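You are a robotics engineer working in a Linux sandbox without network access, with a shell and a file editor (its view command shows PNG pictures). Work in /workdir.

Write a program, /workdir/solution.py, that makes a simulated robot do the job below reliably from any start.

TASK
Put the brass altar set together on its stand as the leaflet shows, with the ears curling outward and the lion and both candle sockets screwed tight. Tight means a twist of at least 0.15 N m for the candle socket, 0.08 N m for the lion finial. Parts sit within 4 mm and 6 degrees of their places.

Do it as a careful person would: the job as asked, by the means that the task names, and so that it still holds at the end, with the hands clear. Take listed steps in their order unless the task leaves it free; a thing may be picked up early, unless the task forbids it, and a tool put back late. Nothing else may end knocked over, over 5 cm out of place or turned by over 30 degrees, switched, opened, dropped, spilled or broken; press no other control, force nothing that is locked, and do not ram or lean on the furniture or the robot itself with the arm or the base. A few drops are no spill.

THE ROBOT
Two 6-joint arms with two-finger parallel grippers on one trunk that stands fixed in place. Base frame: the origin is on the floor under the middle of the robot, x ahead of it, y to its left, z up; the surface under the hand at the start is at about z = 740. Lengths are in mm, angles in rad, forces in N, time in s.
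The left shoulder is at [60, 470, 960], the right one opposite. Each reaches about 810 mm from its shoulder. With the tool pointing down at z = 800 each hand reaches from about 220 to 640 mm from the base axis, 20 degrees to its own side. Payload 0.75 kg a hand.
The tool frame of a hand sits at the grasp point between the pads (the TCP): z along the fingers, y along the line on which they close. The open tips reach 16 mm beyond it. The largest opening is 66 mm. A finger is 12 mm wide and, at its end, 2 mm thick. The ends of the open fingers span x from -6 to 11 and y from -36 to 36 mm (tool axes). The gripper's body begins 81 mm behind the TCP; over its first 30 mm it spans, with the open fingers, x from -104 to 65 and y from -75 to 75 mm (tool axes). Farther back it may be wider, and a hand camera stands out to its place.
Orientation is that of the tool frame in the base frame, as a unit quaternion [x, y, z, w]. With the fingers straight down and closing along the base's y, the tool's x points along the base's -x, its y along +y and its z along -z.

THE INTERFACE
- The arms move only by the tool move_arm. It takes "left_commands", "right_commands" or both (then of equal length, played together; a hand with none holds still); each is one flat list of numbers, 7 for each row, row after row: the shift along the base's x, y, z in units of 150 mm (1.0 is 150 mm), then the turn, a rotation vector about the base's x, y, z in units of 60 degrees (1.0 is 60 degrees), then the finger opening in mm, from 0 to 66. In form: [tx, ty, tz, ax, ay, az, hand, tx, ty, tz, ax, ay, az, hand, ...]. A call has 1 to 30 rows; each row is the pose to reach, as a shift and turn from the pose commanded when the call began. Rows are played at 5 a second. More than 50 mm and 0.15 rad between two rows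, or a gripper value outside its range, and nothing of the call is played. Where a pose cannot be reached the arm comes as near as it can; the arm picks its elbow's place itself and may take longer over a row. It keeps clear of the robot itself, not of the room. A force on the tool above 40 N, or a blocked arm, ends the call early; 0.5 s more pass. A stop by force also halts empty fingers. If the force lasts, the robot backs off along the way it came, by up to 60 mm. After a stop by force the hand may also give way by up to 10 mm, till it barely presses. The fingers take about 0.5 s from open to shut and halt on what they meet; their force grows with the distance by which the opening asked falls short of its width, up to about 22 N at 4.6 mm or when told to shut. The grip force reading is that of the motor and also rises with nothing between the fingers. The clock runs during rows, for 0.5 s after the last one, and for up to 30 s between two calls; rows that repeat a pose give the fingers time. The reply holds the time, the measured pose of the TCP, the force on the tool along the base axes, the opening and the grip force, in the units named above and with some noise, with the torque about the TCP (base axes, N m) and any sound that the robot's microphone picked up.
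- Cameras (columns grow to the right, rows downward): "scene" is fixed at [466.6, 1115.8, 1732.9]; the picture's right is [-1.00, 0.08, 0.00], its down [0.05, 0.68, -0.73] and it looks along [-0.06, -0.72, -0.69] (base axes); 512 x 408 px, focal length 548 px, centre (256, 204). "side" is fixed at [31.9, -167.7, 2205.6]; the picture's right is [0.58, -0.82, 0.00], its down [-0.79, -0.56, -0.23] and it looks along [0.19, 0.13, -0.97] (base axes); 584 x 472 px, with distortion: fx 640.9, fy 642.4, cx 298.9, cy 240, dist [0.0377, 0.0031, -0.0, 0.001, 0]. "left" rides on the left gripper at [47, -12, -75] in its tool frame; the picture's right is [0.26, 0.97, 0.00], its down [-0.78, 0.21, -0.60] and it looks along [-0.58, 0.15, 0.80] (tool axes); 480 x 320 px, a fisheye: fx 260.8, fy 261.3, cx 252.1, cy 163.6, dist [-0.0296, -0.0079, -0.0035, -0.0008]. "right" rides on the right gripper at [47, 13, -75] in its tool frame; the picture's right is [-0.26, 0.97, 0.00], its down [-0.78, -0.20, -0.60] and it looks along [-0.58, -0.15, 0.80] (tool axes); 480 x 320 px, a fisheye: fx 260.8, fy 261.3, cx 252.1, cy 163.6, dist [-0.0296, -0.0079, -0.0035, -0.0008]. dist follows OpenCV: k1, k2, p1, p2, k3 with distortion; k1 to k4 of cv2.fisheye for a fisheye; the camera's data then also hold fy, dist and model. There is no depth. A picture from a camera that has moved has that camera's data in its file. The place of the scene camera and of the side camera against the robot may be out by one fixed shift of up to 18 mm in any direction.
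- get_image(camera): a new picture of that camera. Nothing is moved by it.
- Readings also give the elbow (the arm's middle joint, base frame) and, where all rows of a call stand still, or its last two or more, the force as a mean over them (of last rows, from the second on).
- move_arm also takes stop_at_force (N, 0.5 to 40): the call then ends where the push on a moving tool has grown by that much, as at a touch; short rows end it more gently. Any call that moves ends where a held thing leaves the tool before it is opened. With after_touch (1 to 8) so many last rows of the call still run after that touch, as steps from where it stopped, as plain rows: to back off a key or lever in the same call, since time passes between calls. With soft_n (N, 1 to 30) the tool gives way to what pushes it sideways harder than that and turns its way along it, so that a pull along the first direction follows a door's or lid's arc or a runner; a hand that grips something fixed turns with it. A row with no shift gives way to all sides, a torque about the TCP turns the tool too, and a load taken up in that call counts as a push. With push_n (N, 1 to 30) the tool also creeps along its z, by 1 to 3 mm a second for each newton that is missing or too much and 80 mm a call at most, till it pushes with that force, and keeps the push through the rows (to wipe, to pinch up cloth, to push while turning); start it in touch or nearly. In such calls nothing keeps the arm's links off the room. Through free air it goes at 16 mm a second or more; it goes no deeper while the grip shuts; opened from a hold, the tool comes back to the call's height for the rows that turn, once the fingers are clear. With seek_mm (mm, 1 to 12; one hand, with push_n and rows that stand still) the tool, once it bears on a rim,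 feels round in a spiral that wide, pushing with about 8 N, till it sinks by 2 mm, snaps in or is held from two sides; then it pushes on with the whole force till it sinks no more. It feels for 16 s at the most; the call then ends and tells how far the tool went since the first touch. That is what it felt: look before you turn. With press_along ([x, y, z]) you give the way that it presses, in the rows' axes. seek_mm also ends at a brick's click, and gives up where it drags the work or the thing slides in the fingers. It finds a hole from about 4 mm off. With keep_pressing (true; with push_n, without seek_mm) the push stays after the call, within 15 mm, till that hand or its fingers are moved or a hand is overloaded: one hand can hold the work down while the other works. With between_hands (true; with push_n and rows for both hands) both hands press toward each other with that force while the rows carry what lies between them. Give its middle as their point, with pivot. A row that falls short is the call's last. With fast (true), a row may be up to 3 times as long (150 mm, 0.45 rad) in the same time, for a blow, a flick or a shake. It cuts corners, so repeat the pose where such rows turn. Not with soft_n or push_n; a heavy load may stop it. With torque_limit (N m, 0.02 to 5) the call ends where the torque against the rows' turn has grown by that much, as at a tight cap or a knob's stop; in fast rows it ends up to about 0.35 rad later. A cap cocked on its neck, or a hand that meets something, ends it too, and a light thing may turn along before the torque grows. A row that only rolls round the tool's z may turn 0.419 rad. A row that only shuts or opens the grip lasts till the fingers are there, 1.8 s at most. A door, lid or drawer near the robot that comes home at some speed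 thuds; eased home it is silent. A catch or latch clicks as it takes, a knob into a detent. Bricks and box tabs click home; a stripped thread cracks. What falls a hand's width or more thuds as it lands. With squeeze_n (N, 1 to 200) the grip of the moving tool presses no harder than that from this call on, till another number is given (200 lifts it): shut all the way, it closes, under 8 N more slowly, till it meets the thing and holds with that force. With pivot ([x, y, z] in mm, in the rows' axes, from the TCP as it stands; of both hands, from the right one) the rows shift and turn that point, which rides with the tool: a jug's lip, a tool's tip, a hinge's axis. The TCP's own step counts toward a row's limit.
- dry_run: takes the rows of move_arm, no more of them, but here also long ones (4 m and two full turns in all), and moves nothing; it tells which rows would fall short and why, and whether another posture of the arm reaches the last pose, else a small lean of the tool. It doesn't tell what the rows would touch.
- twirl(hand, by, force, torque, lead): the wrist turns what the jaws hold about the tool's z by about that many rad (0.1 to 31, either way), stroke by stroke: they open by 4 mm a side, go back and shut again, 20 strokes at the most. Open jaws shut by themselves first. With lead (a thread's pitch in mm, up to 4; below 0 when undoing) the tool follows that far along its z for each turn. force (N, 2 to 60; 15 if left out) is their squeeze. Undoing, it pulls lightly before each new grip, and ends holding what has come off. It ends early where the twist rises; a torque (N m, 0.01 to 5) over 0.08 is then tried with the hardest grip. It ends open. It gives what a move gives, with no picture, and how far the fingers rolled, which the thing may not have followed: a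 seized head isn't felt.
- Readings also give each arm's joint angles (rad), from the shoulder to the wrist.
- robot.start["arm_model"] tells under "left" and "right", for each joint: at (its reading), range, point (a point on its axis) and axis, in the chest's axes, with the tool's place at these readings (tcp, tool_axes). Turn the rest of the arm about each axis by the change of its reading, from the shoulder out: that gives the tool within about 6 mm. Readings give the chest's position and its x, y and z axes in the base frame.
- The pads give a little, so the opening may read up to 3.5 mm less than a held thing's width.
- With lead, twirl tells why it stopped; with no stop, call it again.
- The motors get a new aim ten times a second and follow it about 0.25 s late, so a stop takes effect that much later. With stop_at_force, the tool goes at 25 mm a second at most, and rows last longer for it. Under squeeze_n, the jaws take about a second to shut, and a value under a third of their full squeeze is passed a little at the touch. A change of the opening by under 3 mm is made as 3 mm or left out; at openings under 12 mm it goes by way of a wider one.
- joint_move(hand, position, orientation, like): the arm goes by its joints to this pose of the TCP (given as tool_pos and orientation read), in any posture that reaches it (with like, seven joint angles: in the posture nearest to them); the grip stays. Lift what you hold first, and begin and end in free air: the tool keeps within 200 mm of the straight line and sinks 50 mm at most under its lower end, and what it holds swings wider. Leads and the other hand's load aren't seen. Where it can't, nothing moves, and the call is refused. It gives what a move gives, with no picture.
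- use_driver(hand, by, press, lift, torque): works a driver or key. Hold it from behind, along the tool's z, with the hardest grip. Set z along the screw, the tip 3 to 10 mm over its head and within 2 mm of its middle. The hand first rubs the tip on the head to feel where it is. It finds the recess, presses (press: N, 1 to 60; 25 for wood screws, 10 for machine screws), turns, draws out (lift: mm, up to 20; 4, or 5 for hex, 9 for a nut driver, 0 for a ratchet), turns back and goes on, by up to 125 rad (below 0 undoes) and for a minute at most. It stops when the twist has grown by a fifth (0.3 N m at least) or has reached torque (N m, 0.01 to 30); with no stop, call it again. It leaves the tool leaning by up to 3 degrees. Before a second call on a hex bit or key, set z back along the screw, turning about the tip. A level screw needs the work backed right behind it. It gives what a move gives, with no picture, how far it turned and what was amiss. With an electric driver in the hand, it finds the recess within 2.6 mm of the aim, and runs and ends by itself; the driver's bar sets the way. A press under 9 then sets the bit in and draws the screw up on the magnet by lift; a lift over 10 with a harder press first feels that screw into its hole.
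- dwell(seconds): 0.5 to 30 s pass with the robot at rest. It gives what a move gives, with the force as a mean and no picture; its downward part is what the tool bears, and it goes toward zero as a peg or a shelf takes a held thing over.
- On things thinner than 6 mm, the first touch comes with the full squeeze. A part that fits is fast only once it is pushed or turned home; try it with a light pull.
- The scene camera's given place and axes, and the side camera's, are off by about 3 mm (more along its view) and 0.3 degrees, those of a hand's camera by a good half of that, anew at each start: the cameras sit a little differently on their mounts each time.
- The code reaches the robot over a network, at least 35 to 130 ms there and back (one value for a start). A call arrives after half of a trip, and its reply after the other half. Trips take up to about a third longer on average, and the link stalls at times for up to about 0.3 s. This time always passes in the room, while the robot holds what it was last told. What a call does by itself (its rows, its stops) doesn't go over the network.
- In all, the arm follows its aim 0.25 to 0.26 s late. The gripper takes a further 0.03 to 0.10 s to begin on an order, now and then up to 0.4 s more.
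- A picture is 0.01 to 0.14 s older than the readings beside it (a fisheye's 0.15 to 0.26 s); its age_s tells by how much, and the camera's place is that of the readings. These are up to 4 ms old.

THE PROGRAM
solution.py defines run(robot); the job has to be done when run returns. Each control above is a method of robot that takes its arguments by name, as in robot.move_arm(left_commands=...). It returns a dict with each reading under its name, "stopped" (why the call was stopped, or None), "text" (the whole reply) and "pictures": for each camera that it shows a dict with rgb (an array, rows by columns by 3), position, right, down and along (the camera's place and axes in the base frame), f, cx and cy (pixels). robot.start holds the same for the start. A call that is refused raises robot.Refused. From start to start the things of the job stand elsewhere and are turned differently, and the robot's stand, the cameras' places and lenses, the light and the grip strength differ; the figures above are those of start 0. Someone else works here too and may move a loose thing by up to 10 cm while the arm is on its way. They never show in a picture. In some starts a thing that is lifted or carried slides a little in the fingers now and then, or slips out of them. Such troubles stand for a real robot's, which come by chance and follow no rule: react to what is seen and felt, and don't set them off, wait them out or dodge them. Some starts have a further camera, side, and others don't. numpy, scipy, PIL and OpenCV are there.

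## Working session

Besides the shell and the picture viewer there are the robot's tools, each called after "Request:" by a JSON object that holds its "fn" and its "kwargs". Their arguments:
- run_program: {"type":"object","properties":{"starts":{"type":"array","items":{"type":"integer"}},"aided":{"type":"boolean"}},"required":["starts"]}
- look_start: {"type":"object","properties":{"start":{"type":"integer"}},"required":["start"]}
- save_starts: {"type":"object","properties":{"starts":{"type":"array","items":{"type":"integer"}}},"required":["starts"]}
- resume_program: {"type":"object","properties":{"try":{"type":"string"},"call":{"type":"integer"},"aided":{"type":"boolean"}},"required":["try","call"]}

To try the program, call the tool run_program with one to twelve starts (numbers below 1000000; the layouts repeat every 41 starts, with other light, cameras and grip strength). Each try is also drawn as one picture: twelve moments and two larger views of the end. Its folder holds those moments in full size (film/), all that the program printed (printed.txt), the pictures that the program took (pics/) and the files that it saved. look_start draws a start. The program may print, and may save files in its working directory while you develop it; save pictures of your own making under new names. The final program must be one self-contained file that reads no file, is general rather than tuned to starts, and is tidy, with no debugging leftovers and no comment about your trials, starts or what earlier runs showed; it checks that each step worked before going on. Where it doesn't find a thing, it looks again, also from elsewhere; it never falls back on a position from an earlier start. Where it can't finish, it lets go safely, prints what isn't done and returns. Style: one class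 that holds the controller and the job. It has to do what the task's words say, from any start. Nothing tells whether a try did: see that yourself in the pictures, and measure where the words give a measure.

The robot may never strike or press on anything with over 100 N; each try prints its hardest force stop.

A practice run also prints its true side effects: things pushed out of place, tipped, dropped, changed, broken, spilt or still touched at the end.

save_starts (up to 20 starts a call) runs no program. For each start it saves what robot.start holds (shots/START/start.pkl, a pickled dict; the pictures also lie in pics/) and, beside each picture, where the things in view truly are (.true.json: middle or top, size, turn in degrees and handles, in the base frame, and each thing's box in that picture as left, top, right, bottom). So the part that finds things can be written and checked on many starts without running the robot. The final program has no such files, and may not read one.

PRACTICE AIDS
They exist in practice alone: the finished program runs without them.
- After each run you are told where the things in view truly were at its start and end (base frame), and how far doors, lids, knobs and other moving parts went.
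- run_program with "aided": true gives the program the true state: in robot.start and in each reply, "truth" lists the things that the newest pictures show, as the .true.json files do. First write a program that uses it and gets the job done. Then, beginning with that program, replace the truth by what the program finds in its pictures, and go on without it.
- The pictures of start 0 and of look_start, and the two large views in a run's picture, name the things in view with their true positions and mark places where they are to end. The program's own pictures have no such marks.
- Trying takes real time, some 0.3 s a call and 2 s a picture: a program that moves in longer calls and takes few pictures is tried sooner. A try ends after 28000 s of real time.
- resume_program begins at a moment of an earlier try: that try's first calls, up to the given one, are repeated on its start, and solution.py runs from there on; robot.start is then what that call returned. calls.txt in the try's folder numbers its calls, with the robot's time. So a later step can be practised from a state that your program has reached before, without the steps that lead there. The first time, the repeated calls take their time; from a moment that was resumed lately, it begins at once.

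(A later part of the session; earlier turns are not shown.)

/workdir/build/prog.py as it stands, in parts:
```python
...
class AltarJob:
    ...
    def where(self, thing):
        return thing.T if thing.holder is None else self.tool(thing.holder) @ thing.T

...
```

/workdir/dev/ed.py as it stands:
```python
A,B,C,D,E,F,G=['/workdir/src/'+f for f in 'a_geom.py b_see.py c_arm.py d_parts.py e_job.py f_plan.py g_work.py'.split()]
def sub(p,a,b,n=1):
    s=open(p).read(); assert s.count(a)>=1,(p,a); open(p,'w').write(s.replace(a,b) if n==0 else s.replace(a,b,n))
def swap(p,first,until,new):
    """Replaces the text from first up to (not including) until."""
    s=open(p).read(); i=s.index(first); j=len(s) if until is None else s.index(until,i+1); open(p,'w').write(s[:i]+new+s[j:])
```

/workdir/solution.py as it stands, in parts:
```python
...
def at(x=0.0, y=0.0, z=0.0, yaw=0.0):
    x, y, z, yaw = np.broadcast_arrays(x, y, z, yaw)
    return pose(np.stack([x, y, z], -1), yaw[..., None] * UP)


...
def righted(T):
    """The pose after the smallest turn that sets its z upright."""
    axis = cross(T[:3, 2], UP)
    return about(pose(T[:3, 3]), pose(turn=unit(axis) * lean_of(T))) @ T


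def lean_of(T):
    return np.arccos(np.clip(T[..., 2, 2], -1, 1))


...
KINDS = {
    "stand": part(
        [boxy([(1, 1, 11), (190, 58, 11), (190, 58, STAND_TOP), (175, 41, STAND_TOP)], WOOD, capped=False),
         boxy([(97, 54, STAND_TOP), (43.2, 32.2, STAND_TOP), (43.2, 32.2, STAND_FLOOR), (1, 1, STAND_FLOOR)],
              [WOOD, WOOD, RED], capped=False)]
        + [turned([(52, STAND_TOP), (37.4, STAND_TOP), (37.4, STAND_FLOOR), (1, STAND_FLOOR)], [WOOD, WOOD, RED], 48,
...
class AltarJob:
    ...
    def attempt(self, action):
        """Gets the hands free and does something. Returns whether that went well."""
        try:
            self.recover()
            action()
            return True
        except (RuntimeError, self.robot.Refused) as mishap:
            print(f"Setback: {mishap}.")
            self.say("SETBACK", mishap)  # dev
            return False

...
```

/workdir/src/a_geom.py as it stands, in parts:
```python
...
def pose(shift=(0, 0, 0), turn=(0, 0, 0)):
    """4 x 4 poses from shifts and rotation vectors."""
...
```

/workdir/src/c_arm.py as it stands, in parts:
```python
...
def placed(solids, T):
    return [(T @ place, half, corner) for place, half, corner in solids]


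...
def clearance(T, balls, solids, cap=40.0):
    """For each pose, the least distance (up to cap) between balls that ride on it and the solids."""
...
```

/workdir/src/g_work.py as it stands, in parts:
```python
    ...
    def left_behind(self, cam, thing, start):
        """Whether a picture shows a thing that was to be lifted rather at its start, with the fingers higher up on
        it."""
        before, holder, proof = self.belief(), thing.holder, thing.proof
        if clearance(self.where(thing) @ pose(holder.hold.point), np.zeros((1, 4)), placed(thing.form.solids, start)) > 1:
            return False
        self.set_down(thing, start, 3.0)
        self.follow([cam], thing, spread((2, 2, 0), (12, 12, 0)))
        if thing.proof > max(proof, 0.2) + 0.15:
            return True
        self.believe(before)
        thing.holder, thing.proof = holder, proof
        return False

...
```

```bash
cd /workdir/dev; python - <<'E'
from ed import *
sub(G,'''        if clearance(self.where(thing) @ pose(holder.hold.point), np.zeros((1, 4)), placed(thing.form.solids, start)) > 1:
            return False
''','''        if clearance(self.where(thing), np.r_[holder.hold.point, 1][None], placed(thing.form.solids, start)) > 0:
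            return False
''')
E
cat ../src/c_arm.py; cat ../build.py; head -30 ../src/a_geom.py
```

```text
from a_geom import *


# ---------------------------------------------------------------- the arms

SHOULDER = {"left": at(60, 470, 960), "right": at(60, -470, 960)}
SENSE = {"left": np.array([-1, 1, 1, -1, 1, -1]), "right": np.ones(6)}  # makes both arms' joints turn alike
JOINTS = [0, 1, 3, 4, 5, 6]  # the readings that belong to a joint
LINKS = np.array([(0, 0, 0), (0, 0, 0), (59.55, 0, 300), (0, 0, 200), (0, 0, 100), (0, 0, 199.7)])
AXES = [2, 1, 1, 2, 1, 2]
LOWER = np.array([-3.054, -1.815, 0.2, -3.054, -1.832, -3.054])
UPPER = np.array([3.054, 1.221, 3.106, 3.054, 2.199, 3.054])
ROOMY = np.array([(-160, -90, 34, -160, 12, -165), (160, 66, 160, 160, 116, 165)]) * DEG  # for the ways between
MARGINS = np.array([[(5, 5, 12, 5, 5, 5), (20, 20, 36, 25, 20, 25)],  # the least and the easy way to each range's ends
                    [(5, 0.8, 20, 5, 3, 5), (20, 7, 35, 25, 15, 25)]]) * DEG
MASSES = [(1, 0.79, (21, 0, 227)), (2, 0.32, (0, 0, 106)), (3, 0.41, (0, 0, 51)), (4, 0.12, (-11, 0, 47)),
          (5, 0.59, (-23, 0, -91))]  # link, kg, centre
SAG = np.array([0, 0.165, 0.17, 0.55, 0.39, 0.1]) * DEG  # how far a joint gives for each N m
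LIFTING, LOWERING, DRAGGING = 11.8, 13.6, 15.0  # N m of weight with which the shoulder's motor can do each
DOWN = pose(turn=(0, np.pi, 0))

# Balls (x, y, z, radius) round the gripper, a finger with its pad at y = 0, and the links.
GRIPPER_BALLS = np.array(
    [(x, y, -97, 21) for x in (-14, 10) for y in range(-56, 57, 28)]
    + [(x, y, z, 19) for x in (-88, -64, -42) for y in (-9, 9) for z in (-98, -120)]
    + [(x, y, z, 14) for x, z in ((34, -85), (52, -83)) for y in (-14, 14)]
    + [(0, 0, z, 40) for z in (-135, -165, -200)], float)
FINGER_BALLS = np.array(
    [(x, 1.2, 14.5, 1.7) for x in (0, 4, 8)] + [(x, 3, 7, 3.2) for x in (-2, 8)] + [(x, 5, -2, 4.5) for x in (-4, 9)]
    + [(x, 8.5, -14, 6.5) for x in (-6, 9)] + [(x, 13, -30, 9) for x in (-9, 10)]
    + [(x, 16, -49, 12) for x in (-11, 4, 19)] + [(x, 18, -68, 12) for x in (-5, 7)], float)
LINK_BALLS = [(1, np.array([(0, 0, 150, 45), (0, 0, 220, 45), (20, 0, 290, 50)], float)),
              (2, np.array([(0, 0, z, 36) for z in range(0, 300, 40)], float))]

# Joint angles of the right arm; the left arm's are their mirror image.
SURVEY = np.array([(-30, 10, 100, 40, 115, -15), (-5, -5, 110, 20, 85, -10), (-5, 20, 70, 5, 115, -65),
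                   (10, 25, 65, 0, 100, -65), (5, -25, 125, -10, 70, -60), (50, -35, 130, -40, 75, -55),
                   (60, 25, 70, 5, 85, 45), (45, 20, 80, 30, 70, 55), (45, -10, 115, 15, 70, 35)]) * DEG
REST = np.array([-10, -48, 118, 0, 100, 0]) * DEG
MIRROR = {"left": np.array([-1, 1, 1, -1, 1, -1]), "right": np.ones(6)}


def frames(base, q):
    """The six links' poses for joint angles (or rows of them); the last is the tool's."""
    out, T = [], base
    for offset, axis, angle in zip(LINKS, AXES, np.moveaxis(np.asarray(q, float), -1, 0)):
        step = np.zeros(angle.shape + (4, 4))
        i, j = (axis + 1) % 3, (axis + 2) % 3
        step[..., i, i] = step[..., j, j] = np.cos(angle)
        step[..., j, i], step[..., i, j] = np.sin(angle), -np.sin(angle)
        step[..., axis, axis], step[..., :3, 3], step[..., 3, 3] = 1, offset, 1
        T = T @ step
        out.append(T)
    return out


def joints_for(T, flip):
    """Joint angles for tool poses in the shoulder's frame, with the wrist bent one way (1) or the other (-1)."""
    wrist = T[..., :3, 3] - LINKS[5, 2] * T[..., :3, 2]
    upper, fore, crook = length(LINKS[2]), LINKS[3, 2] + LINKS[4, 2], np.arctan2(LINKS[2, 0], LINKS[2, 2])
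    cosine = (length(wrist) ** 2 - upper ** 2 - fore ** 2) / (2 * upper * fore)
    bend = np.arccos(np.clip(cosine, -1, 1))
    waist = np.arctan2(wrist[..., 1], wrist[..., 0])
    shoulder = (np.arctan2(length(wrist[..., :2]), wrist[..., 2]) - crook
                - np.arctan2(fore * np.sin(bend), upper + fore * np.cos(bend)))
    slope = shoulder + bend + crook
    x = np.stack([np.cos(waist) * np.cos(slope), np.sin(waist) * np.cos(slope), -np.sin(slope)], -1)
    y = np.stack([-np.sin(waist), np.cos(waist), 0 * waist], -1)
    M = np.stack([x, y, cross(x, y)], -2) @ T[..., :3, :3]
    return np.stack([waist, shoulder, bend + crook, np.arctan2(flip * M[..., 1, 2], flip * M[..., 0, 2]),
                     flip * np.arccos(np.clip(M[..., 2, 2], -1, 1)),
                     np.arctan2(flip * M[..., 2, 1], -flip * M[..., 2, 0])], -1)


def wrist_lead(q):
    """How far the wrist is in front of the shoulder's upright axis."""
    return 300 * (np.sin(q[..., 1]) + np.sin(q[..., 1] + q[..., 2])) + LINKS[2, 0] * np.cos(q[..., 1])


def joint_twists(links):
    """The twist in the base frame that each joint gives, as columns."""
    axes = np.array([T[:3, axis] for T, axis in zip(links, AXES)])
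    return np.c_[axes, cross(np.array([T[:3, 3] for T in links]), axes)].T


def weight_torques(q, load):
    """The torques (N m) of the arm's weight and of a load (kg) at the tool."""
    links = frames(np.eye(4), q)
    torques = np.zeros(np.shape(q))
    for link, kg, centre in MASSES + [(5, load, (0, 0, 0))]:
        spot = links[link][..., :3, :3] @ centre + links[link][..., :3, 3]
        for j in range(link + 1):
            moment = cross(spot - links[j][..., :3, 3], -9.81e-3 * kg * UP)
            torques[..., j] += (moment * links[j][..., :3, AXES[j]]).sum(-1)
    return torques


def friction_band(torques):
    """How far each joint trails its aim when it slides."""
    return (np.array([0.25, 0.18, 0.28, 0.16, 0.14, 0.26]) + [0, 0.08, 0.06, 0, 0.05, 0] * abs(torques)) * DEG


def finger_balls(gap):
    one = FINGER_BALLS + [0, gap / 2, 0, 0]
    return np.r_[one, one * [1, -1, 1, 1]]


def solid(a, b, z0, z1, corner=0.0, x=0.0, y=0.0):
    """An upright box with rounded corners: its pose, half sizes and corner radius."""
    return at(x, y, (z0 + z1) / 2), np.array([a, b, (z1 - z0) / 2]), corner


def drum(r, z0, z1, x=0.0, y=0.0):
    return solid(r, r, z0, z1, r, x, y)


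def placed(solids, T):
    return [(T @ place, half, corner) for place, half, corner in solids]


ROBOT_SOLIDS = [solid(200, 604, 798, 834, x=-16), solid(110, 150, 834, 1600, x=-130),
                drum(62, 834, 1010, 60, 470), drum(62, 834, 1010, 60, -470)]


def clearance(T, balls, solids, cap=40.0):
    """For each pose, the least distance (up to cap) between balls that ride on it and the solids."""
    shape, T = T.shape[:-2], T.reshape(-1, 4, 4)
    least = np.full(len(T), cap)
    middle = (balls[:, :3].min(0) + balls[:, :3].max(0)) / 2
    radius = (length(balls[:, :3] - middle) + balls[:, 3]).max()
    centres = T[:, :3, :3] @ middle + T[:, :3, 3]
    for place, half, corner in solids:
        back = inverse(place)
        near = np.flatnonzero(length(np.maximum(abs(carry(back, centres)) - half, 0)) < radius + least)
        if len(near):
            x, y, z = np.moveaxis(abs((back @ T[near])[:, :3] @ np.c_[balls[:, :3], np.ones(len(balls))].T), 1, 0)
            x, y, z = x - (half[0] - corner), y - (half[1] - corner), z - half[2]
            flat = np.hypot(np.maximum(x, 0), np.maximum(y, 0)) + np.minimum(np.maximum(x, y), 0) - corner
            far = np.hypot(np.maximum(flat, 0), np.maximum(z, 0)) + np.minimum(np.maximum(flat, z), 0)
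            least[near] = np.minimum(least[near], (far - balls[:, 3]).min(1))
    return least.reshape(shape)
"""build.py [final]: concatenates src into build/prog.py and solution.py (with the dev wrapper unless 'final')."""
import glob, re, sys, os
parts=[re.sub(r'^from [a-z]_\w+ import \*\n','',open(f).read(),flags=re.M).strip('\n') for f in sorted(glob.glob('/workdir/src/[a-z]_*.py'))]
text=parts[0]
for p in parts[1:]:
    text+=('\n\n' if p.startswith('    ') else '\n\n\n')+p
text+='\n'
os.makedirs('/workdir/build',exist_ok=True)
open('/workdir/build/prog.py','w').write(text)
if 'final' in sys.argv:
    text=''.join(l for l in text.splitlines(True) if not l.rstrip().endswith('# dev'))
    open('/workdir/solution.py','w').write(text)
else:
    extra=open('/workdir/dev/wrap.py').read()
    for a in sys.argv[1:]: extra+='\n'+(open(a).read() if os.path.exists(a) else a)+'\n'
    open('/workdir/solution.py','w').write(text+'\n\n'+extra)
print(len(text.splitlines()),'lines')
"""Puts the brass altar set together on its stand.

The hand cameras find the parts by their outlines. Every picture also goes into one Kalman filter that holds the
parts' poses and the errors of both arms, so that a held part can be brought to its seat within a millimetre.
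Lengths are in mm and angles in rad. A twist is three turns followed by three shifts.
"""
import contextlib
import itertools
from types import SimpleNamespace as Rec

import cv2
import numpy as np
from scipy import ndimage
from scipy.linalg import block_diag
from scipy.spatial.distance import cdist
from scipy.spatial.transform import Rotation

DEG = np.pi / 180
UP = np.array([0.0, 0.0, 1.0])
TABLE_Z = 740.0
HANDS = ("left", "right")


# ---------------------------------------------------------------- poses and cameras

def length(v):
    return np.linalg.norm(v, axis=-1)


def unit(v):
```

```bash
cd /workdir/dev; export OMP_NUM_THREADS=1; python - <<'E'
from ed import *
sub(G,"        except (RuntimeError, self.robot.Refused) as mishap:","        except (RuntimeError, ValueError, self.robot.Refused) as mishap:")
E
cd ..; python build.py; cd dev; python - <<'E'
from off import *
# the left-behind test: its gate for each kind and hold
for k,f in KINDS.items():
    if f.holds: print(k,sorted({(tuple(h.point.round().tolist()),bool(clearance(at(z=35),np.r_[h.point,1][None],f.solids)<=0)) for h in f.holds}))
E
cd ..; python build.py final; awk 'length>120' solution.py | wc -l; grep -n -i -E "self\.say|self\.mark|# dev|open\(|pickle|start [0-9]|run [0-9]|trial|debug|TODO" solution.py; python -c "
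import ast,sys
t=ast.parse(open('solution.py').read())
print([n.name for n in t.body if isinstance(n,ast.ClassDef)])
import re
s=open('solution.py').read()
names={n.name for n in ast.walk(t) if isinstance(n,ast.FunctionDef)}|{x.id for n in t.body if isinstance(n,ast.Assign) for x in ast.walk(n.targets[0]) if isinstance(x,ast.Name)}
print([n for n in names if len(re.findall(r'\b'+n+r'\b',s))<2])
for f in ast.walk(t):
    if isinstance(f,ast.FunctionDef):
        st={x.id for x in ast.walk(f) if isinstance(x,ast.Name) and isinstance(x.ctx,ast.Store)}|{a.arg for a in f.args.args}; ld={x.id for x in ast.walk(f) if isinstance(x,ast.Name) and isinstance(x.ctx,ast.Load)}
        if st-ld-{'_','self'}: print(f.name,st-ld-{'_','self'})
"; wc solution.py; cp -r src old/src032; df -h /workdir | tail -1; du -sh runs
```

```text
2239 lines
burner [((0.0, 0.0, 95.0), False)]
ear [((4.0, 0.0, 29.0), True), ((6.0, 0.0, 55.0), False), ((7.0, 0.0, 52.0), False), ((10.0, 0.0, 69.0), False)]
lid [((0.0, 0.0, 14.0), False), ((0.0, 0.0, 40.0), False)]
lion [((0.0, 0.0, 6.0), True)]
foot [((0.0, 0.0, 37.0), True), ((0.0, 0.0, 100.0), True), ((0.0, 0.0, 125.0), True)]
baluster [((0.0, 0.0, 20.0), False), ((0.0, 0.0, 41.0), False)]
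catcher [((0.0, 0.0, 20.0), False)]
sleeve [((0.0, 0.0, 24.0), False)]
socket [((0.0, 0.0, 19.0), False)]
candle [((0.0, 0.0, 31.0), True), ((0.0, 0.0, 52.0), False)]
2212 lines
0
['AltarJob']
['righted', 'OTHER', '__init__']
  2212  15525 122598 solution.py
/dev/vda        252G   12G   70G  15% /
11G	runs
```

```bash
cd /workdir; grep -n "righted" -A8 src/*.py | head -30; grep -n "OTHER" src/*.py; grep -ln righted dev/*.py
```

```text
src/a_geom.py:96:def righted(T):
src/a_geom.py-97-    """The pose after the smallest turn that sets its z upright."""
src/a_geom.py-98-    axis = cross(T[:3, 2], UP)
src/a_geom.py-99-    return about(pose(T[:3, 3]), pose(turn=unit(axis) * lean_of(T))) @ T
src/a_geom.py-100-
src/a_geom.py-101-
src/a_geom.py-102-def lean_of(T):
src/a_geom.py-103-    return np.arccos(np.clip(T[..., 2, 2], -1, 1))
src/a_geom.py-104-
src/a_geom.py:141:OTHER, BRASS, WOOD, RED, PINE, DARK, TEAL, STEEL = range(8)
dev/ba3.py
dev/x_screw.py
```

```bash
cd /workdir/dev; python - <<'E'
from ed import *
swap(A,"def righted(T):","def lean_of(T):","")
E
cd ..; python build.py final; python -c "import solution; print('ok')"; rm -rf old/src032; cp -r src old/src032; cp solution.py old/solution032.py
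```

```text
2206 lines
ok
```

Request:
{"fn": "run_program", "kwargs": {"starts": [50,51,53,57,58,59,78,41,43,44,55,60]}}

```text
start 50: the program ran to its end; ended at 3485 s after 1933 calls; force stops 0; side effects: none; picture: runs/032_start50/film.png
truly, at the start (base frame, mm): altar stand middle [564.0, 140.0, 755.0], turned -83.0 degrees; candlestick foot middle [382.0, 547.0, 822.0], turned -84.0 degrees; brass baluster middle [541.0, 411.0, 763.0], turned 63.0 degrees; wax catcher middle [326.0, 212.0, 753.0], turned 87.0 degrees; brass sleeve middle [410.0, 266.0, 760.0], turned -153.0 degrees; altar candle middle [273.0, -89.0, 781.0], turned -86.0 degrees; candlestick foot middle [576.0, -287.0, 822.0], turned -134.0 degrees; brass baluster middle [295.0, -426.0, 763.0], turned -88.0 degrees; wax catcher middle [415.0, -380.0, 753.0], turned 166.0 degrees; brass sleeve middle [470.0, -159.0, 760.0], turned -142.0 degrees; altar candle middle [283.0, -249.0, 781.0], turned -86.0 degrees; brass incense burner middle [343.0, 376.0, 791.0], turned -100.0 degrees; burner ear middle [277.0, -148.0, 787.0], turned -86.0 degrees; burner ear middle [281.0, -204.0, 787.0], turned -86.0 degrees; burner lid middle [396.0, -83.0, 761.0], turned -112.0 degrees; candle socket middle [439.0, 182.0, 756.0], turned -52.0 degrees
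truly, at the end (base frame, mm): altar stand middle [565.0, 139.0, 755.0], turned -84.0 degrees; candlestick foot middle [550.0, 278.0, 846.0], turned 103.0 degrees; brass baluster middle [550.0, 277.0, 829.0], turned -47.0 degrees; wax catcher middle [550.0, 278.0, 865.0], turned 74.0 degrees; brass sleeve middle [550.0, 278.0, 898.0], turned 105.0 degrees; altar candle middle [550.0, 278.0, 970.0], turned -39.0 degrees; candlestick foot middle [581.0, 3.0, 846.0], turned -16.0 degrees; brass baluster middle [582.0, 2.0, 829.0], turned -176.0 degrees; wax catcher middle [582.0, 3.0, 865.0], turned -30.0 degrees; brass sleeve middle [582.0, 3.0, 898.0], turned 168.0 degrees; altar candle middle [582.0, 4.0, 969.0], turned 157.0 degrees; brass incense burner middle [565.0, 139.0, 815.0], turned -85.0 degrees; burner ear middle [571.0, 68.0, 865.0], turned -85.0 degrees; burner ear middle [558.0, 210.0, 865.0], turned 95.0 degrees; burner lid middle [564.0, 140.0, 881.0], turned -88.0 degrees; candle socket middle [550.0, 278.0, 934.0], turned 178.0 degrees
The lion went down 6.01 turns and took 0.44 N m.
Setback: the catcher is no longer where it was.
The socket went down 4.00 turns and took 0.33 N m.
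Setback: the left hand was stopped short.
Setback: the socket doesn't get tight.
Setback: the socket doesn't get tight.
The socket went down 3.96 turns and took 0.22 N m.
The altar set is together.

start 51: the program ran to its end; ended at 2021 s after 998 calls; force stops 0; side effects: none; picture: runs/032_start51/film.png
truly, at the start (base frame, mm): altar stand middle [426.0, 115.0, 755.0], turned -92.0 degrees; candlestick foot middle [307.0, 87.0, 822.0], turned -89.0 degrees; brass baluster middle [422.0, 532.0, 763.0], turned -28.0 degrees; wax catcher middle [259.0, 547.0, 753.0], turned -56.0 degrees; brass sleeve middle [515.0, 392.0, 760.0], turned -111.0 degrees; altar candle middle [245.0, -93.0, 781.0], turned -89.0 degrees; candlestick foot middle [465.0, -166.0, 822.0], turned 4.0 degrees; brass baluster middle [570.0, -231.0, 763.0], turned 10.0 degrees; wax catcher middle [476.0, -364.0, 753.0], turned 23.0 degrees; brass sleeve middle [332.0, 196.0, 760.0], turned -178.0 degrees; altar candle middle [248.0, -253.0, 781.0], turned -89.0 degrees; brass incense burner middle [571.0, 482.0, 791.0], turned -15.0 degrees; burner ear middle [246.0, -152.0, 787.0], turned -89.0 degrees; burner ear middle [247.0, -208.0, 787.0], turned -89.0 degrees; burner lid middle [353.0, -221.0, 761.0], turned -15.0 degrees; candle socket middle [220.0, 103.0, 756.0], turned 66.0 degrees
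truly, at the end (base frame, mm): altar stand middle [426.0, 115.0, 755.0], turned -93.0 degrees; candlestick foot middle [432.0, 253.0, 846.0], turned 115.0 degrees; brass baluster middle [432.0, 254.0, 829.0], turned 134.0 degrees; wax catcher middle [432.0, 254.0, 865.0], turned 132.0 degrees; brass sleeve middle [433.0, 254.0, 898.0], turned 60.0 degrees; altar candle middle [433.0, 253.0, 969.0], turned -33.0 degrees; candlestick foot middle [420.0, -25.0, 846.0], turned -107.0 degrees; brass baluster middle [420.0, -25.0, 829.0], turned -81.0 degrees; wax catcher middle [420.0, -25.0, 865.0], turned -15.0 degrees; brass sleeve middle [420.0, -25.0, 898.0], turned -65.0 degrees; altar candle middle [420.0, -25.0, 969.0], turned -137.0 degrees; brass incense burner middle [426.0, 114.0, 815.0], turned -94.0 degrees; burner ear middle [430.0, 186.0, 865.0], turned 86.0 degrees; burner ear middle [422.0, 43.0, 865.0], turned -94.0 degrees; burner lid middle [426.0, 113.0, 881.0], turned 84.0 degrees; candle socket middle [420.0, -25.0, 934.0], turned -3.0 degrees
The lion went down 6.00 turns and took 0.31 N m.
The socket went down 4.00 turns and took 0.31 N m.
The socket went down 4.00 turns and took 0.26 N m.
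The altar set is together.

start 53: the program ran to its end; ended at 2014 s after 967 calls; force stops 0; side effects: none; picture: runs/032_start53/film.png
truly, at the start (base frame, mm): altar stand middle [417.0, 99.0, 755.0], turned -90.0 degrees; candlestick foot middle [287.0, 523.0, 822.0], turned -54.0 degrees; brass baluster middle [426.0, 590.0, 763.0], turned -10.0 degrees; wax catcher middle [430.0, 377.0, 753.0], turned -128.0 degrees; brass sleeve middle [453.0, 511.0, 760.0], turned 143.0 degrees; altar candle middle [275.0, -111.0, 781.0], turned -89.0 degrees; candlestick foot middle [484.0, -191.0, 822.0], turned 3.0 degrees; brass baluster middle [466.0, -278.0, 763.0], turned -18.0 degrees; wax catcher middle [329.0, -422.0, 753.0], turned -137.0 degrees; brass sleeve middle [279.0, 327.0, 760.0], turned -47.0 degrees; altar candle middle [278.0, -271.0, 781.0], turned -89.0 degrees; brass incense burner middle [598.0, 382.0, 791.0], turned 141.0 degrees; burner ear middle [276.0, -170.0, 787.0], turned -89.0 degrees; burner ear middle [277.0, -226.0, 787.0], turned -89.0 degrees; burner lid middle [379.0, -153.0, 761.0], turned -84.0 degrees; candle socket middle [270.0, 223.0, 756.0], turned 35.0 degrees
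truly, at the end (base frame, mm): altar stand middle [417.0, 99.0, 755.0], turned -90.0 degrees; candlestick foot middle [419.0, 238.0, 846.0], turned 86.0 degrees; brass baluster middle [419.0, 237.0, 829.0], turned -158.0 degrees; wax catcher middle [418.0, 237.0, 865.0], turned 25.0 degrees; brass sleeve middle [417.0, -41.0, 898.0], turned -63.0 degrees; altar candle middle [420.0, 237.0, 969.0], turned -61.0 degrees; candlestick foot middle [417.0, -40.0, 846.0], turned -112.0 degrees; brass baluster middle [417.0, -41.0, 829.0], turned -61.0 degrees; wax catcher middle [417.0, -40.0, 865.0], turned -151.0 degrees; brass sleeve middle [419.0, 237.0, 898.0], turned -169.0 degrees; altar candle middle [417.0, -40.0, 969.0], turned -132.0 degrees; brass incense burner middle [418.0, 98.0, 815.0], turned 89.0 degrees; burner ear middle [419.0, 170.0, 865.0], turned 89.0 degrees; burner ear middle [417.0, 27.0, 865.0], turned -91.0 degrees; burner lid middle [418.0, 98.0, 881.0], turned -93.0 degrees; candle socket middle [419.0, 238.0, 934.0], turned -128.0 degrees
The lion went down 6.01 turns and took 0.45 N m.
Setback: the sleeve slipped out of the fingers.
The socket went down 4.00 turns and took 0.28 N m.
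The socket went down 4.00 turns and took 0.25 N m.
The altar set is together.

start 57: the program ran to its end; ended at 2011 s after 992 calls; force stops 0; side effects: none; picture: runs/032_start57/film.png
truly, at the start (base frame, mm): altar stand middle [425.0, 22.0, 755.0], turned 90.0 degrees; candlestick foot middle [442.0, 467.0, 822.0], turned 29.0 degrees; brass baluster middle [239.0, 227.0, 763.0], turned -111.0 degrees; wax catcher middle [284.0, 370.0, 753.0], turned -61.0 degrees; brass sleeve middle [452.0, 258.0, 760.0], turned -27.0 degrees; altar candle middle [240.0, -198.0, 781.0], turned -96.0 degrees; candlestick foot middle [516.0, -254.0, 822.0], turned -98.0 degrees; brass baluster middle [496.0, -400.0, 763.0], turned -83.0 degrees; wax catcher middle [376.0, -425.0, 753.0], turned -124.0 degrees; brass sleeve middle [222.0, 11.0, 760.0], turned 81.0 degrees; altar candle middle [222.0, -357.0, 781.0], turned -96.0 degrees; brass incense burner middle [622.0, 315.0, 791.0], turned -164.0 degrees; burner ear middle [233.0, -257.0, 787.0], turned -96.0 degrees; burner ear middle [227.0, -313.0, 787.0], turned -96.0 degrees; burner lid middle [370.0, -275.0, 761.0], turned 174.0 degrees; candle socket middle [436.0, 308.0, 756.0], turned 16.0 degrees
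truly, at the end (base frame, mm): altar stand middle [426.0, 22.0, 755.0], turned 90.0 degrees; candlestick foot middle [427.0, 161.0, 846.0], turned -102.0 degrees; brass baluster middle [426.0, 161.0, 829.0], turned -124.0 degrees; wax catcher middle [426.0, 161.0, 865.0], turned -152.0 degrees; brass sleeve middle [426.0, 161.0, 898.0], turned -170.0 degrees; altar candle middle [426.0, 161.0, 969.0], turned -122.0 degrees; candlestick foot middle [424.0, -116.0, 846.0], turned 137.0 degrees; brass baluster middle [424.0, -117.0, 829.0], turned -104.0 degrees; wax catcher middle [424.0, -116.0, 865.0], turned 140.0 degrees; brass sleeve middle [424.0, -115.0, 898.0], turned -165.0 degrees; altar candle middle [424.0, -116.0, 969.0], turned 15.0 degrees; brass incense burner middle [425.0, 23.0, 815.0], turned 90.0 degrees; burner ear middle [426.0, 95.0, 865.0], turned 90.0 degrees; burner ear middle [424.0, -48.0, 865.0], turned -90.0 degrees; burner lid middle [425.0, 23.0, 881.0], turned -93.0 degrees; candle socket middle [427.0, 161.0, 934.0], turned -86.0 degrees
The lion went down 6.02 turns and took 0.34 N m.
The socket went down 4.00 turns and took 0.30 N m.
The socket went down 4.00 turns and took 0.27 N m.
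The altar set is together.

start 58: the program ran to its end; ended at 2168 s after 1125 calls; force stops 0; side effects: none; picture: runs/032_start58/film.png
truly, at the start (base frame, mm): altar stand middle [505.0, 54.0, 755.0], turned -85.0 degrees; candlestick foot middle [257.0, 399.0, 822.0], turned 48.0 degrees; brass baluster middle [351.0, 218.0, 763.0], turned -110.0 degrees; wax catcher middle [246.0, 207.0, 753.0], turned -78.0 degrees; brass sleeve middle [442.0, 376.0, 760.0], turned 40.0 degrees; altar candle middle [226.0, -240.0, 781.0], turned -76.0 degrees; candlestick foot middle [333.0, 87.0, 822.0], turned -81.0 degrees; brass baluster middle [536.0, -340.0, 763.0], turned -105.0 degrees; wax catcher middle [419.0, -412.0, 753.0], turned 9.0 degrees; brass sleeve middle [550.0, -251.0, 760.0], turned -72.0 degrees; altar candle middle [265.0, -395.0, 781.0], turned -76.0 degrees; brass incense burner middle [551.0, 383.0, 791.0], turned 111.0 degrees; burner ear middle [240.0, -297.0, 787.0], turned -76.0 degrees; burner ear middle [254.0, -352.0, 787.0], turned -76.0 degrees; burner lid middle [472.0, -199.0, 761.0], turned -94.0 degrees; candle socket middle [395.0, 320.0, 756.0], turned -156.0 degrees
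truly, at the end (base frame, mm): altar stand middle [505.0, 54.0, 755.0], turned -86.0 degrees; candlestick foot middle [496.0, 192.0, 846.0], turned -30.0 degrees; brass baluster middle [496.0, 192.0, 829.0], turned 131.0 degrees; wax catcher middle [496.0, 192.0, 865.0], turned 5.0 degrees; brass sleeve middle [495.0, 192.0, 898.0], turned 93.0 degrees; altar candle middle [496.0, 192.0, 969.0], turned 17.0 degrees; candlestick foot middle [516.0, -86.0, 846.0], turned -167.0 degrees; brass baluster middle [516.0, -85.0, 829.0], turned -118.0 degrees; wax catcher middle [516.0, -86.0, 865.0], turned 78.0 degrees; brass sleeve middle [516.0, -86.0, 898.0], turned -101.0 degrees; altar candle middle [516.0, -86.0, 969.0], turned 169.0 degrees; brass incense burner middle [505.0, 54.0, 815.0], turned 93.0 degrees; burner ear middle [501.0, 125.0, 865.0], turned 93.0 degrees; burner ear middle [509.0, -18.0, 865.0], turned -87.0 degrees; burner lid middle [505.0, 55.0, 881.0], turned -90.0 degrees; candle socket middle [496.0, 192.0, 934.0], turned 138.0 degrees
Setback: the ear doesn't go in.
The lion went down 6.00 turns and took 0.51 N m.
Setback: the sleeve is no longer where it was.
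The socket went down 4.00 turns and took 0.29 N m.
The socket went down 3.97 turns and took 0.25 N m.
The altar set is together.

start 59: the program ran to its end; ended at 2347 s after 1145 calls; force stops 0; side effects: none; picture: runs/032_start59/film.png
truly, at the start (base frame, mm): altar stand middle [508.0, 12.0, 755.0], turned -92.0 degrees; candlestick foot middle [656.0, 52.0, 822.0], turned 48.0 degrees; brass baluster middle [399.0, 330.0, 763.0], turned 152.0 degrees; wax catcher middle [358.0, 217.0, 753.0], turned -150.0 degrees; brass sleeve middle [420.0, 459.0, 760.0], turned 0.0 degrees; altar candle middle [334.0, -248.0, 781.0], turned -80.0 degrees; candlestick foot middle [599.0, -309.0, 822.0], turned -103.0 degrees; brass baluster middle [354.0, -480.0, 763.0], turned 96.0 degrees; wax catcher middle [478.0, -378.0, 753.0], turned -169.0 degrees; brass sleeve middle [661.0, -125.0, 760.0], turned 111.0 degrees; altar candle middle [362.0, -405.0, 781.0], turned -80.0 degrees; brass incense burner middle [768.0, 238.0, 791.0], turned -142.0 degrees; burner ear middle [344.0, -306.0, 787.0], turned -80.0 degrees; burner ear middle [354.0, -361.0, 787.0], turned -80.0 degrees; burner lid middle [595.0, -464.0, 761.0], turned 37.0 degrees; candle socket middle [378.0, 124.0, 756.0], turned -25.0 degrees
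truly, at the end (base frame, mm): altar stand middle [508.0, 12.0, 755.0], turned -92.0 degrees; candlestick foot middle [513.0, 152.0, 846.0], turned -123.0 degrees; brass baluster middle [513.0, 151.0, 829.0], turned -104.0 degrees; wax catcher middle [513.0, 152.0, 865.0], turned 14.0 degrees; brass sleeve middle [514.0, 152.0, 898.0], turned 141.0 degrees; altar candle middle [513.0, 152.0, 969.0], turned 178.0 degrees; candlestick foot middle [504.0, -125.0, 846.0], turned -172.0 degrees; brass baluster middle [504.0, -125.0, 829.0], turned -76.0 degrees; wax catcher middle [504.0, -125.0, 865.0], turned 104.0 degrees; brass sleeve middle [504.0, -125.0, 898.0], turned 40.0 degrees; altar candle middle [504.0, -125.0, 969.0], turned 178.0 degrees; brass incense burner middle [508.0, 13.0, 815.0], turned 87.0 degrees; burner ear middle [512.0, 84.0, 865.0], turned 87.0 degrees; burner ear middle [504.0, -59.0, 865.0], turned -93.0 degrees; burner lid middle [508.0, 14.0, 881.0], turned 84.0 degrees; candle socket middle [513.0, 152.0, 934.0], turned 100.0 degrees
The lion went down 6.01 turns and took 0.46 N m.
Setback: the fingers missed the socket.
The socket went down 4.00 turns and took 0.25 N m.
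The socket went down 4.00 turns and took 0.30 N m.
The altar set is together.

start 78: the program ran to its end; ended at 2095 s after 1091 calls; force stops 0; side effects: none; picture: runs/032_start78/film.png
truly, at the start (base frame, mm): altar stand middle [475.0, 74.0, 755.0], turned -88.0 degrees; candlestick foot middle [637.0, 221.0, 822.0], turned 91.0 degrees; brass baluster middle [392.0, 421.0, 763.0], turned -35.0 degrees; wax catcher middle [303.0, 290.0, 753.0], turned -77.0 degrees; brass sleeve middle [275.0, 515.0, 760.0], turned 152.0 degrees; altar candle middle [323.0, -248.0, 781.0], turned -106.0 degrees; candlestick foot middle [579.0, -187.0, 822.0], turned -6.0 degrees; brass baluster middle [471.0, -202.0, 763.0], turned -141.0 degrees; wax catcher middle [530.0, -336.0, 753.0], turned -130.0 degrees; brass sleeve middle [296.0, 85.0, 760.0], turned 72.0 degrees; altar candle middle [278.0, -402.0, 781.0], turned -106.0 degrees; brass incense burner middle [589.0, 448.0, 791.0], turned -111.0 degrees; burner ear middle [306.0, -305.0, 787.0], turned -106.0 degrees; burner ear middle [291.0, -359.0, 787.0], turned -106.0 degrees; burner lid middle [309.0, -13.0, 761.0], turned -62.0 degrees; candle socket middle [371.0, 87.0, 756.0], turned 113.0 degrees
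truly, at the end (base frame, mm): altar stand middle [475.0, 74.0, 755.0], turned -88.0 degrees; candlestick foot middle [471.0, 212.0, 846.0], turned 8.0 degrees; brass baluster middle [471.0, 212.0, 829.0], turned -44.0 degrees; wax catcher middle [470.0, 212.0, 865.0], turned 153.0 degrees; brass sleeve middle [470.0, 212.0, 898.0], turned 52.0 degrees; altar candle middle [471.0, 212.0, 969.0], turned -57.0 degrees; candlestick foot middle [480.0, -64.0, 846.0], turned -84.0 degrees; brass baluster middle [480.0, -64.0, 829.0], turned -163.0 degrees; wax catcher middle [479.0, -63.0, 865.0], turned 166.0 degrees; brass sleeve middle [480.0, -64.0, 898.0], turned -37.0 degrees; altar candle middle [479.0, -63.0, 969.0], turned 46.0 degrees; brass incense burner middle [474.0, 75.0, 815.0], turned 92.0 degrees; burner ear middle [471.0, 146.0, 865.0], turned 92.0 degrees; burner ear middle [476.0, 3.0, 865.0], turned -88.0 degrees; burner lid middle [474.0, 75.0, 881.0], turned -91.0 degrees; candle socket middle [471.0, 212.0, 934.0], turned 164.0 degrees
The lion went down 6.01 turns and took 0.55 N m.
The socket went down 3.95 turns and took 0.25 N m.
The socket went down 4.00 turns and took 0.29 N m.
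The altar set is together.

start 41: the program ran to its end; ended at 1982 s after 915 calls; force stops 0; side effects: none; picture: runs/032_start41/film.png
truly, at the start (base frame, mm): altar stand middle [383.0, 108.0, 755.0], turned -93.0 degrees; candlestick foot middle [516.0, 155.0, 822.0], turned -164.0 degrees; brass baluster middle [476.0, 551.0, 763.0], turned -94.0 degrees; wax catcher middle [236.0, 242.0, 753.0], turned -87.0 degrees; brass sleeve middle [242.0, 366.0, 760.0], turned 134.0 degrees; altar candle middle [271.0, -137.0, 781.0], turned -97.0 degrees; candlestick foot middle [543.0, -235.0, 822.0], turned -110.0 degrees; brass baluster middle [364.0, -246.0, 763.0], turned -94.0 degrees; wax catcher middle [398.0, -394.0, 753.0], turned 104.0 degrees; brass sleeve middle [565.0, -66.0, 760.0], turned -100.0 degrees; altar candle middle [252.0, -296.0, 781.0], turned -97.0 degrees; brass incense burner middle [414.0, 415.0, 791.0], turned -179.0 degrees; burner ear middle [264.0, -196.0, 787.0], turned -97.0 degrees; burner ear middle [257.0, -252.0, 787.0], turned -97.0 degrees; burner lid middle [428.0, -152.0, 761.0], turned 36.0 degrees; candle socket middle [248.0, 129.0, 756.0], turned 30.0 degrees
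truly, at the end (base frame, mm): altar stand middle [383.0, 108.0, 755.0], turned -93.0 degrees; candlestick foot middle [391.0, 247.0, 846.0], turned 142.0 degrees; brass baluster middle [391.0, 246.0, 829.0], turned -150.0 degrees; wax catcher middle [390.0, 246.0, 865.0], turned -138.0 degrees; brass sleeve middle [390.0, 247.0, 898.0], turned 65.0 degrees; altar candle middle [391.0, 247.0, 969.0], turned -63.0 degrees; candlestick foot middle [377.0, -32.0, 846.0], turned -144.0 degrees; brass baluster middle [378.0, -32.0, 829.0], turned -27.0 degrees; wax catcher middle [377.0, -32.0, 865.0], turned 129.0 degrees; brass sleeve middle [377.0, -32.0, 898.0], turned -135.0 degrees; altar candle middle [377.0, -31.0, 969.0], turned -152.0 degrees; brass incense burner middle [383.0, 107.0, 815.0], turned 86.0 degrees; burner ear middle [389.0, 179.0, 865.0], turned 86.0 degrees; burner ear middle [378.0, 36.0, 865.0], turned -94.0 degrees; burner lid middle [383.0, 106.0, 881.0], turned 83.0 degrees; candle socket middle [391.0, 247.0, 934.0], turned -116.0 degrees
The lion went down 6.01 turns and took 0.46 N m.
Setback: the fingers missed the socket.
Setback: the socket is no longer where it was.
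The socket went down 4.00 turns and took 0.30 N m.
The socket went down 3.99 turns and took 0.27 N m.
The altar set is together.

start 43: the program ran to its end; ended at 1867 s after 852 calls; force stops 0; side effects: none; picture: runs/032_start43/film.png
truly, at the start (base frame, mm): altar stand middle [406.0, 88.0, 755.0], turned -89.0 degrees; candlestick foot middle [566.0, 314.0, 822.0], turned 172.0 degrees; brass baluster middle [358.0, 430.0, 763.0], turned -96.0 degrees; wax catcher middle [259.0, 291.0, 753.0], turned -81.0 degrees; brass sleeve middle [271.0, 469.0, 760.0], turned -118.0 degrees; altar candle middle [251.0, -77.0, 781.0], turned -88.0 degrees; candlestick foot middle [535.0, 57.0, 822.0], turned 125.0 degrees; brass baluster middle [294.0, -357.0, 763.0], turned -96.0 degrees; wax catcher middle [446.0, -285.0, 753.0], turned 169.0 degrees; brass sleeve middle [305.0, 116.0, 760.0], turned 127.0 degrees; altar candle middle [255.0, -237.0, 781.0], turned -88.0 degrees; brass incense burner middle [506.0, 480.0, 791.0], turned -31.0 degrees; burner ear middle [253.0, -136.0, 787.0], turned -88.0 degrees; burner ear middle [254.0, -192.0, 787.0], turned -88.0 degrees; burner lid middle [377.0, -173.0, 761.0], turned 73.0 degrees; candle socket middle [227.0, 161.0, 756.0], turned 120.0 degrees
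truly, at the end (base frame, mm): altar stand middle [406.0, 88.0, 755.0], turned -89.0 degrees; candlestick foot middle [405.0, 227.0, 846.0], turned 78.0 degrees; brass baluster middle [404.0, 228.0, 829.0], turned -175.0 degrees; wax catcher middle [405.0, 228.0, 865.0], turned -162.0 degrees; brass sleeve middle [405.0, 227.0, 898.0], turned 131.0 degrees; altar candle middle [405.0, 227.0, 969.0], turned -61.0 degrees; candlestick foot middle [409.0, -51.0, 846.0], turned 81.0 degrees; brass baluster middle [409.0, -52.0, 829.0], turned 73.0 degrees; wax catcher middle [409.0, -52.0, 865.0], turned 64.0 degrees; brass sleeve middle [408.0, -51.0, 898.0], turned 20.0 degrees; altar candle middle [409.0, -51.0, 969.0], turned -133.0 degrees; brass incense burner middle [406.0, 88.0, 815.0], turned -90.0 degrees; burner ear middle [406.0, 159.0, 865.0], turned 90.0 degrees; burner ear middle [407.0, 16.0, 865.0], turned -90.0 degrees; burner lid middle [407.0, 87.0, 881.0], turned 87.0 degrees; candle socket middle [405.0, 227.0, 934.0], turned 163.0 degrees
Setback: the fingers missed the burner.
Setback: the burner is no longer where it was.
The lion went down 6.01 turns and took 0.45 N m.
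The socket went down 4.00 turns and took 0.29 N m.
The socket went down 4.00 turns and took 0.27 N m.
The altar set is together.

start 44: the program ran to its end; ended at 1833 s after 867 calls; force stops 0; side effects: none; picture: runs/032_start44/film.png
truly, at the start (base frame, mm): altar stand middle [391.0, 124.0, 755.0], turned -90.0 degrees; candlestick foot middle [449.0, 523.0, 822.0], turned -131.0 degrees; brass baluster middle [275.0, 294.0, 763.0], turned -126.0 degrees; wax catcher middle [226.0, 431.0, 753.0], turned 99.0 degrees; brass sleeve middle [415.0, 425.0, 760.0], turned -19.0 degrees; altar candle middle [250.0, -133.0, 781.0], turned -92.0 degrees; candlestick foot middle [423.0, -255.0, 822.0], turned 21.0 degrees; brass baluster middle [569.0, 48.0, 763.0], turned -13.0 degrees; wax catcher middle [414.0, -435.0, 753.0], turned -74.0 degrees; brass sleeve middle [333.0, -296.0, 760.0], turned 116.0 degrees; altar candle middle [245.0, -293.0, 781.0], turned -92.0 degrees; brass incense burner middle [549.0, 302.0, 791.0], turned -132.0 degrees; burner ear middle [248.0, -192.0, 787.0], turned -92.0 degrees; burner ear middle [246.0, -248.0, 787.0], turned -92.0 degrees; burner lid middle [523.0, -332.0, 761.0], turned -80.0 degrees; candle socket middle [254.0, 99.0, 756.0], turned 55.0 degrees
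truly, at the end (base frame, mm): altar stand middle [392.0, 124.0, 755.0], turned -90.0 degrees; candlestick foot middle [391.0, 263.0, 846.0], turned 110.0 degrees; brass baluster middle [391.0, 262.0, 829.0], turned 151.0 degrees; wax catcher middle [391.0, 262.0, 865.0], turned 84.0 degrees; brass sleeve middle [391.0, 262.0, 898.0], turned -95.0 degrees; altar candle middle [391.0, 262.0, 969.0], turned -46.0 degrees; candlestick foot middle [393.0, -16.0, 846.0], turned 12.0 degrees; brass baluster middle [394.0, -16.0, 829.0], turned -90.0 degrees; wax catcher middle [394.0, -17.0, 865.0], turned -114.0 degrees; brass sleeve middle [394.0, -16.0, 898.0], turned 33.0 degrees; altar candle middle [393.0, -16.0, 969.0], turned -149.0 degrees; brass incense burner middle [392.0, 123.0, 815.0], turned 89.0 degrees; burner ear middle [393.0, 195.0, 865.0], turned 89.0 degrees; burner ear middle [391.0, 52.0, 865.0], turned -91.0 degrees; burner lid middle [391.0, 124.0, 881.0], turned -94.0 degrees; candle socket middle [391.0, 263.0, 934.0], turned 101.0 degrees
The lion went down 6.02 turns and took 0.37 N m.
The socket went down 3.97 turns and took 0.29 N m.
The socket went down 4.00 turns and took 0.30 N m.
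The altar set is together.

start 55: the program ran to its end; ended at 2032 s after 963 calls; force stops 0; side effects: none; picture: runs/032_start55/film.png
truly, at the start (base frame, mm): altar stand middle [415.0, 0.0, 755.0], turned -90.0 degrees; candlestick foot middle [544.0, 225.0, 822.0], turned -23.0 degrees; brass baluster middle [237.0, 415.0, 763.0], turned 42.0 degrees; wax catcher middle [285.0, 218.0, 753.0], turned -108.0 degrees; brass sleeve middle [331.0, 321.0, 760.0], turned 104.0 degrees; altar candle middle [251.0, -225.0, 781.0], turned -97.0 degrees; candlestick foot middle [531.0, -337.0, 822.0], turned -66.0 degrees; brass baluster middle [519.0, -178.0, 763.0], turned -10.0 degrees; wax catcher middle [378.0, -271.0, 753.0], turned 43.0 degrees; brass sleeve middle [253.0, 40.0, 760.0], turned 176.0 degrees; altar candle middle [231.0, -384.0, 781.0], turned -97.0 degrees; brass incense burner middle [464.0, 404.0, 791.0], turned -77.0 degrees; burner ear middle [244.0, -284.0, 787.0], turned -97.0 degrees; burner ear middle [237.0, -339.0, 787.0], turned -97.0 degrees; burner lid middle [279.0, -103.0, 761.0], turned -149.0 degrees; candle socket middle [227.0, 95.0, 756.0], turned 159.0 degrees
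truly, at the end (base frame, mm): altar stand middle [415.0, 0.0, 755.0], turned -90.0 degrees; candlestick foot middle [416.0, 139.0, 846.0], turned -87.0 degrees; brass baluster middle [416.0, 138.0, 829.0], turned 77.0 degrees; wax catcher middle [416.0, 138.0, 865.0], turned -176.0 degrees; brass sleeve middle [416.0, 138.0, 898.0], turned 40.0 degrees; altar candle middle [416.0, 139.0, 969.0], turned 164.0 degrees; candlestick foot middle [414.0, -137.0, 846.0], turned -176.0 degrees; brass baluster middle [413.0, -138.0, 829.0], turned -150.0 degrees; wax catcher middle [413.0, -138.0, 865.0], turned -60.0 degrees; brass sleeve middle [413.0, -138.0, 898.0], turned -31.0 degrees; altar candle middle [414.0, -137.0, 969.0], turned -165.0 degrees; brass incense burner middle [415.0, 0.0, 815.0], turned -91.0 degrees; burner ear middle [417.0, 72.0, 865.0], turned 89.0 degrees; burner ear middle [413.0, -71.0, 865.0], turned -91.0 degrees; burner lid middle [415.0, 1.0, 881.0], turned -94.0 degrees; candle socket middle [416.0, 139.0, 934.0], turned -159.0 degrees
The lion went down 6.01 turns and took 0.49 N m.
The socket went down 4.00 turns and took 0.27 N m.
The socket went down 4.00 turns and took 0.28 N m.
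The altar set is together.

start 60: the program ran to its end; ended at 1876 s after 907 calls; force stops 0; side effects: none; picture: runs/032_start60/film.png
truly, at the start (base frame, mm): altar stand middle [415.0, 50.0, 755.0], turned -90.0 degrees; candlestick foot middle [588.0, 35.0, 822.0], turned -6.0 degrees; brass baluster middle [244.0, 511.0, 763.0], turned 40.0 degrees; wax catcher middle [266.0, 247.0, 753.0], turned -87.0 degrees; brass sleeve middle [342.0, 394.0, 760.0], turned 4.0 degrees; altar candle middle [227.0, -97.0, 781.0], turned -84.0 degrees; candlestick foot middle [562.0, -184.0, 822.0], turned 34.0 degrees; brass baluster middle [445.0, -203.0, 763.0], turned 152.0 degrees; wax catcher middle [325.0, -368.0, 753.0], turned 56.0 degrees; brass sleeve middle [317.0, -89.0, 760.0], turned -97.0 degrees; altar candle middle [244.0, -256.0, 781.0], turned -84.0 degrees; brass incense burner middle [562.0, 279.0, 791.0], turned -70.0 degrees; burner ear middle [233.0, -156.0, 787.0], turned -84.0 degrees; burner ear middle [239.0, -212.0, 787.0], turned -84.0 degrees; burner lid middle [471.0, -411.0, 761.0], turned 87.0 degrees; candle socket middle [295.0, 354.0, 756.0], turned 174.0 degrees
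truly, at the end (base frame, mm): altar stand middle [415.0, 50.0, 755.0], turned -90.0 degrees; candlestick foot middle [415.0, 190.0, 846.0], turned -125.0 degrees; brass baluster middle [415.0, 189.0, 829.0], turned 10.0 degrees; wax catcher middle [416.0, 189.0, 865.0], turned -176.0 degrees; brass sleeve middle [415.0, 190.0, 898.0], turned -120.0 degrees; altar candle middle [416.0, 190.0, 969.0], turned 31.0 degrees; candlestick foot middle [415.0, -89.0, 846.0], turned -133.0 degrees; brass baluster middle [415.0, -89.0, 829.0], turned 6.0 degrees; wax catcher middle [415.0, -90.0, 865.0], turned -84.0 degrees; brass sleeve middle [415.0, -89.0, 898.0], turned 125.0 degrees; altar candle middle [416.0, -90.0, 969.0], turned -30.0 degrees; brass incense burner middle [415.0, 50.0, 815.0], turned -91.0 degrees; burner ear middle [417.0, 121.0, 865.0], turned 89.0 degrees; burner ear middle [413.0, -22.0, 865.0], turned -91.0 degrees; burner lid middle [415.0, 51.0, 881.0], turned -94.0 degrees; candle socket middle [415.0, 190.0, 934.0], turned 86.0 degrees
The lion went down 6.01 turns and took 0.30 N m.
The socket went down 4.00 turns and took 0.29 N m.
The socket went down 4.00 turns and took 0.21 N m.
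The altar set is together.
```

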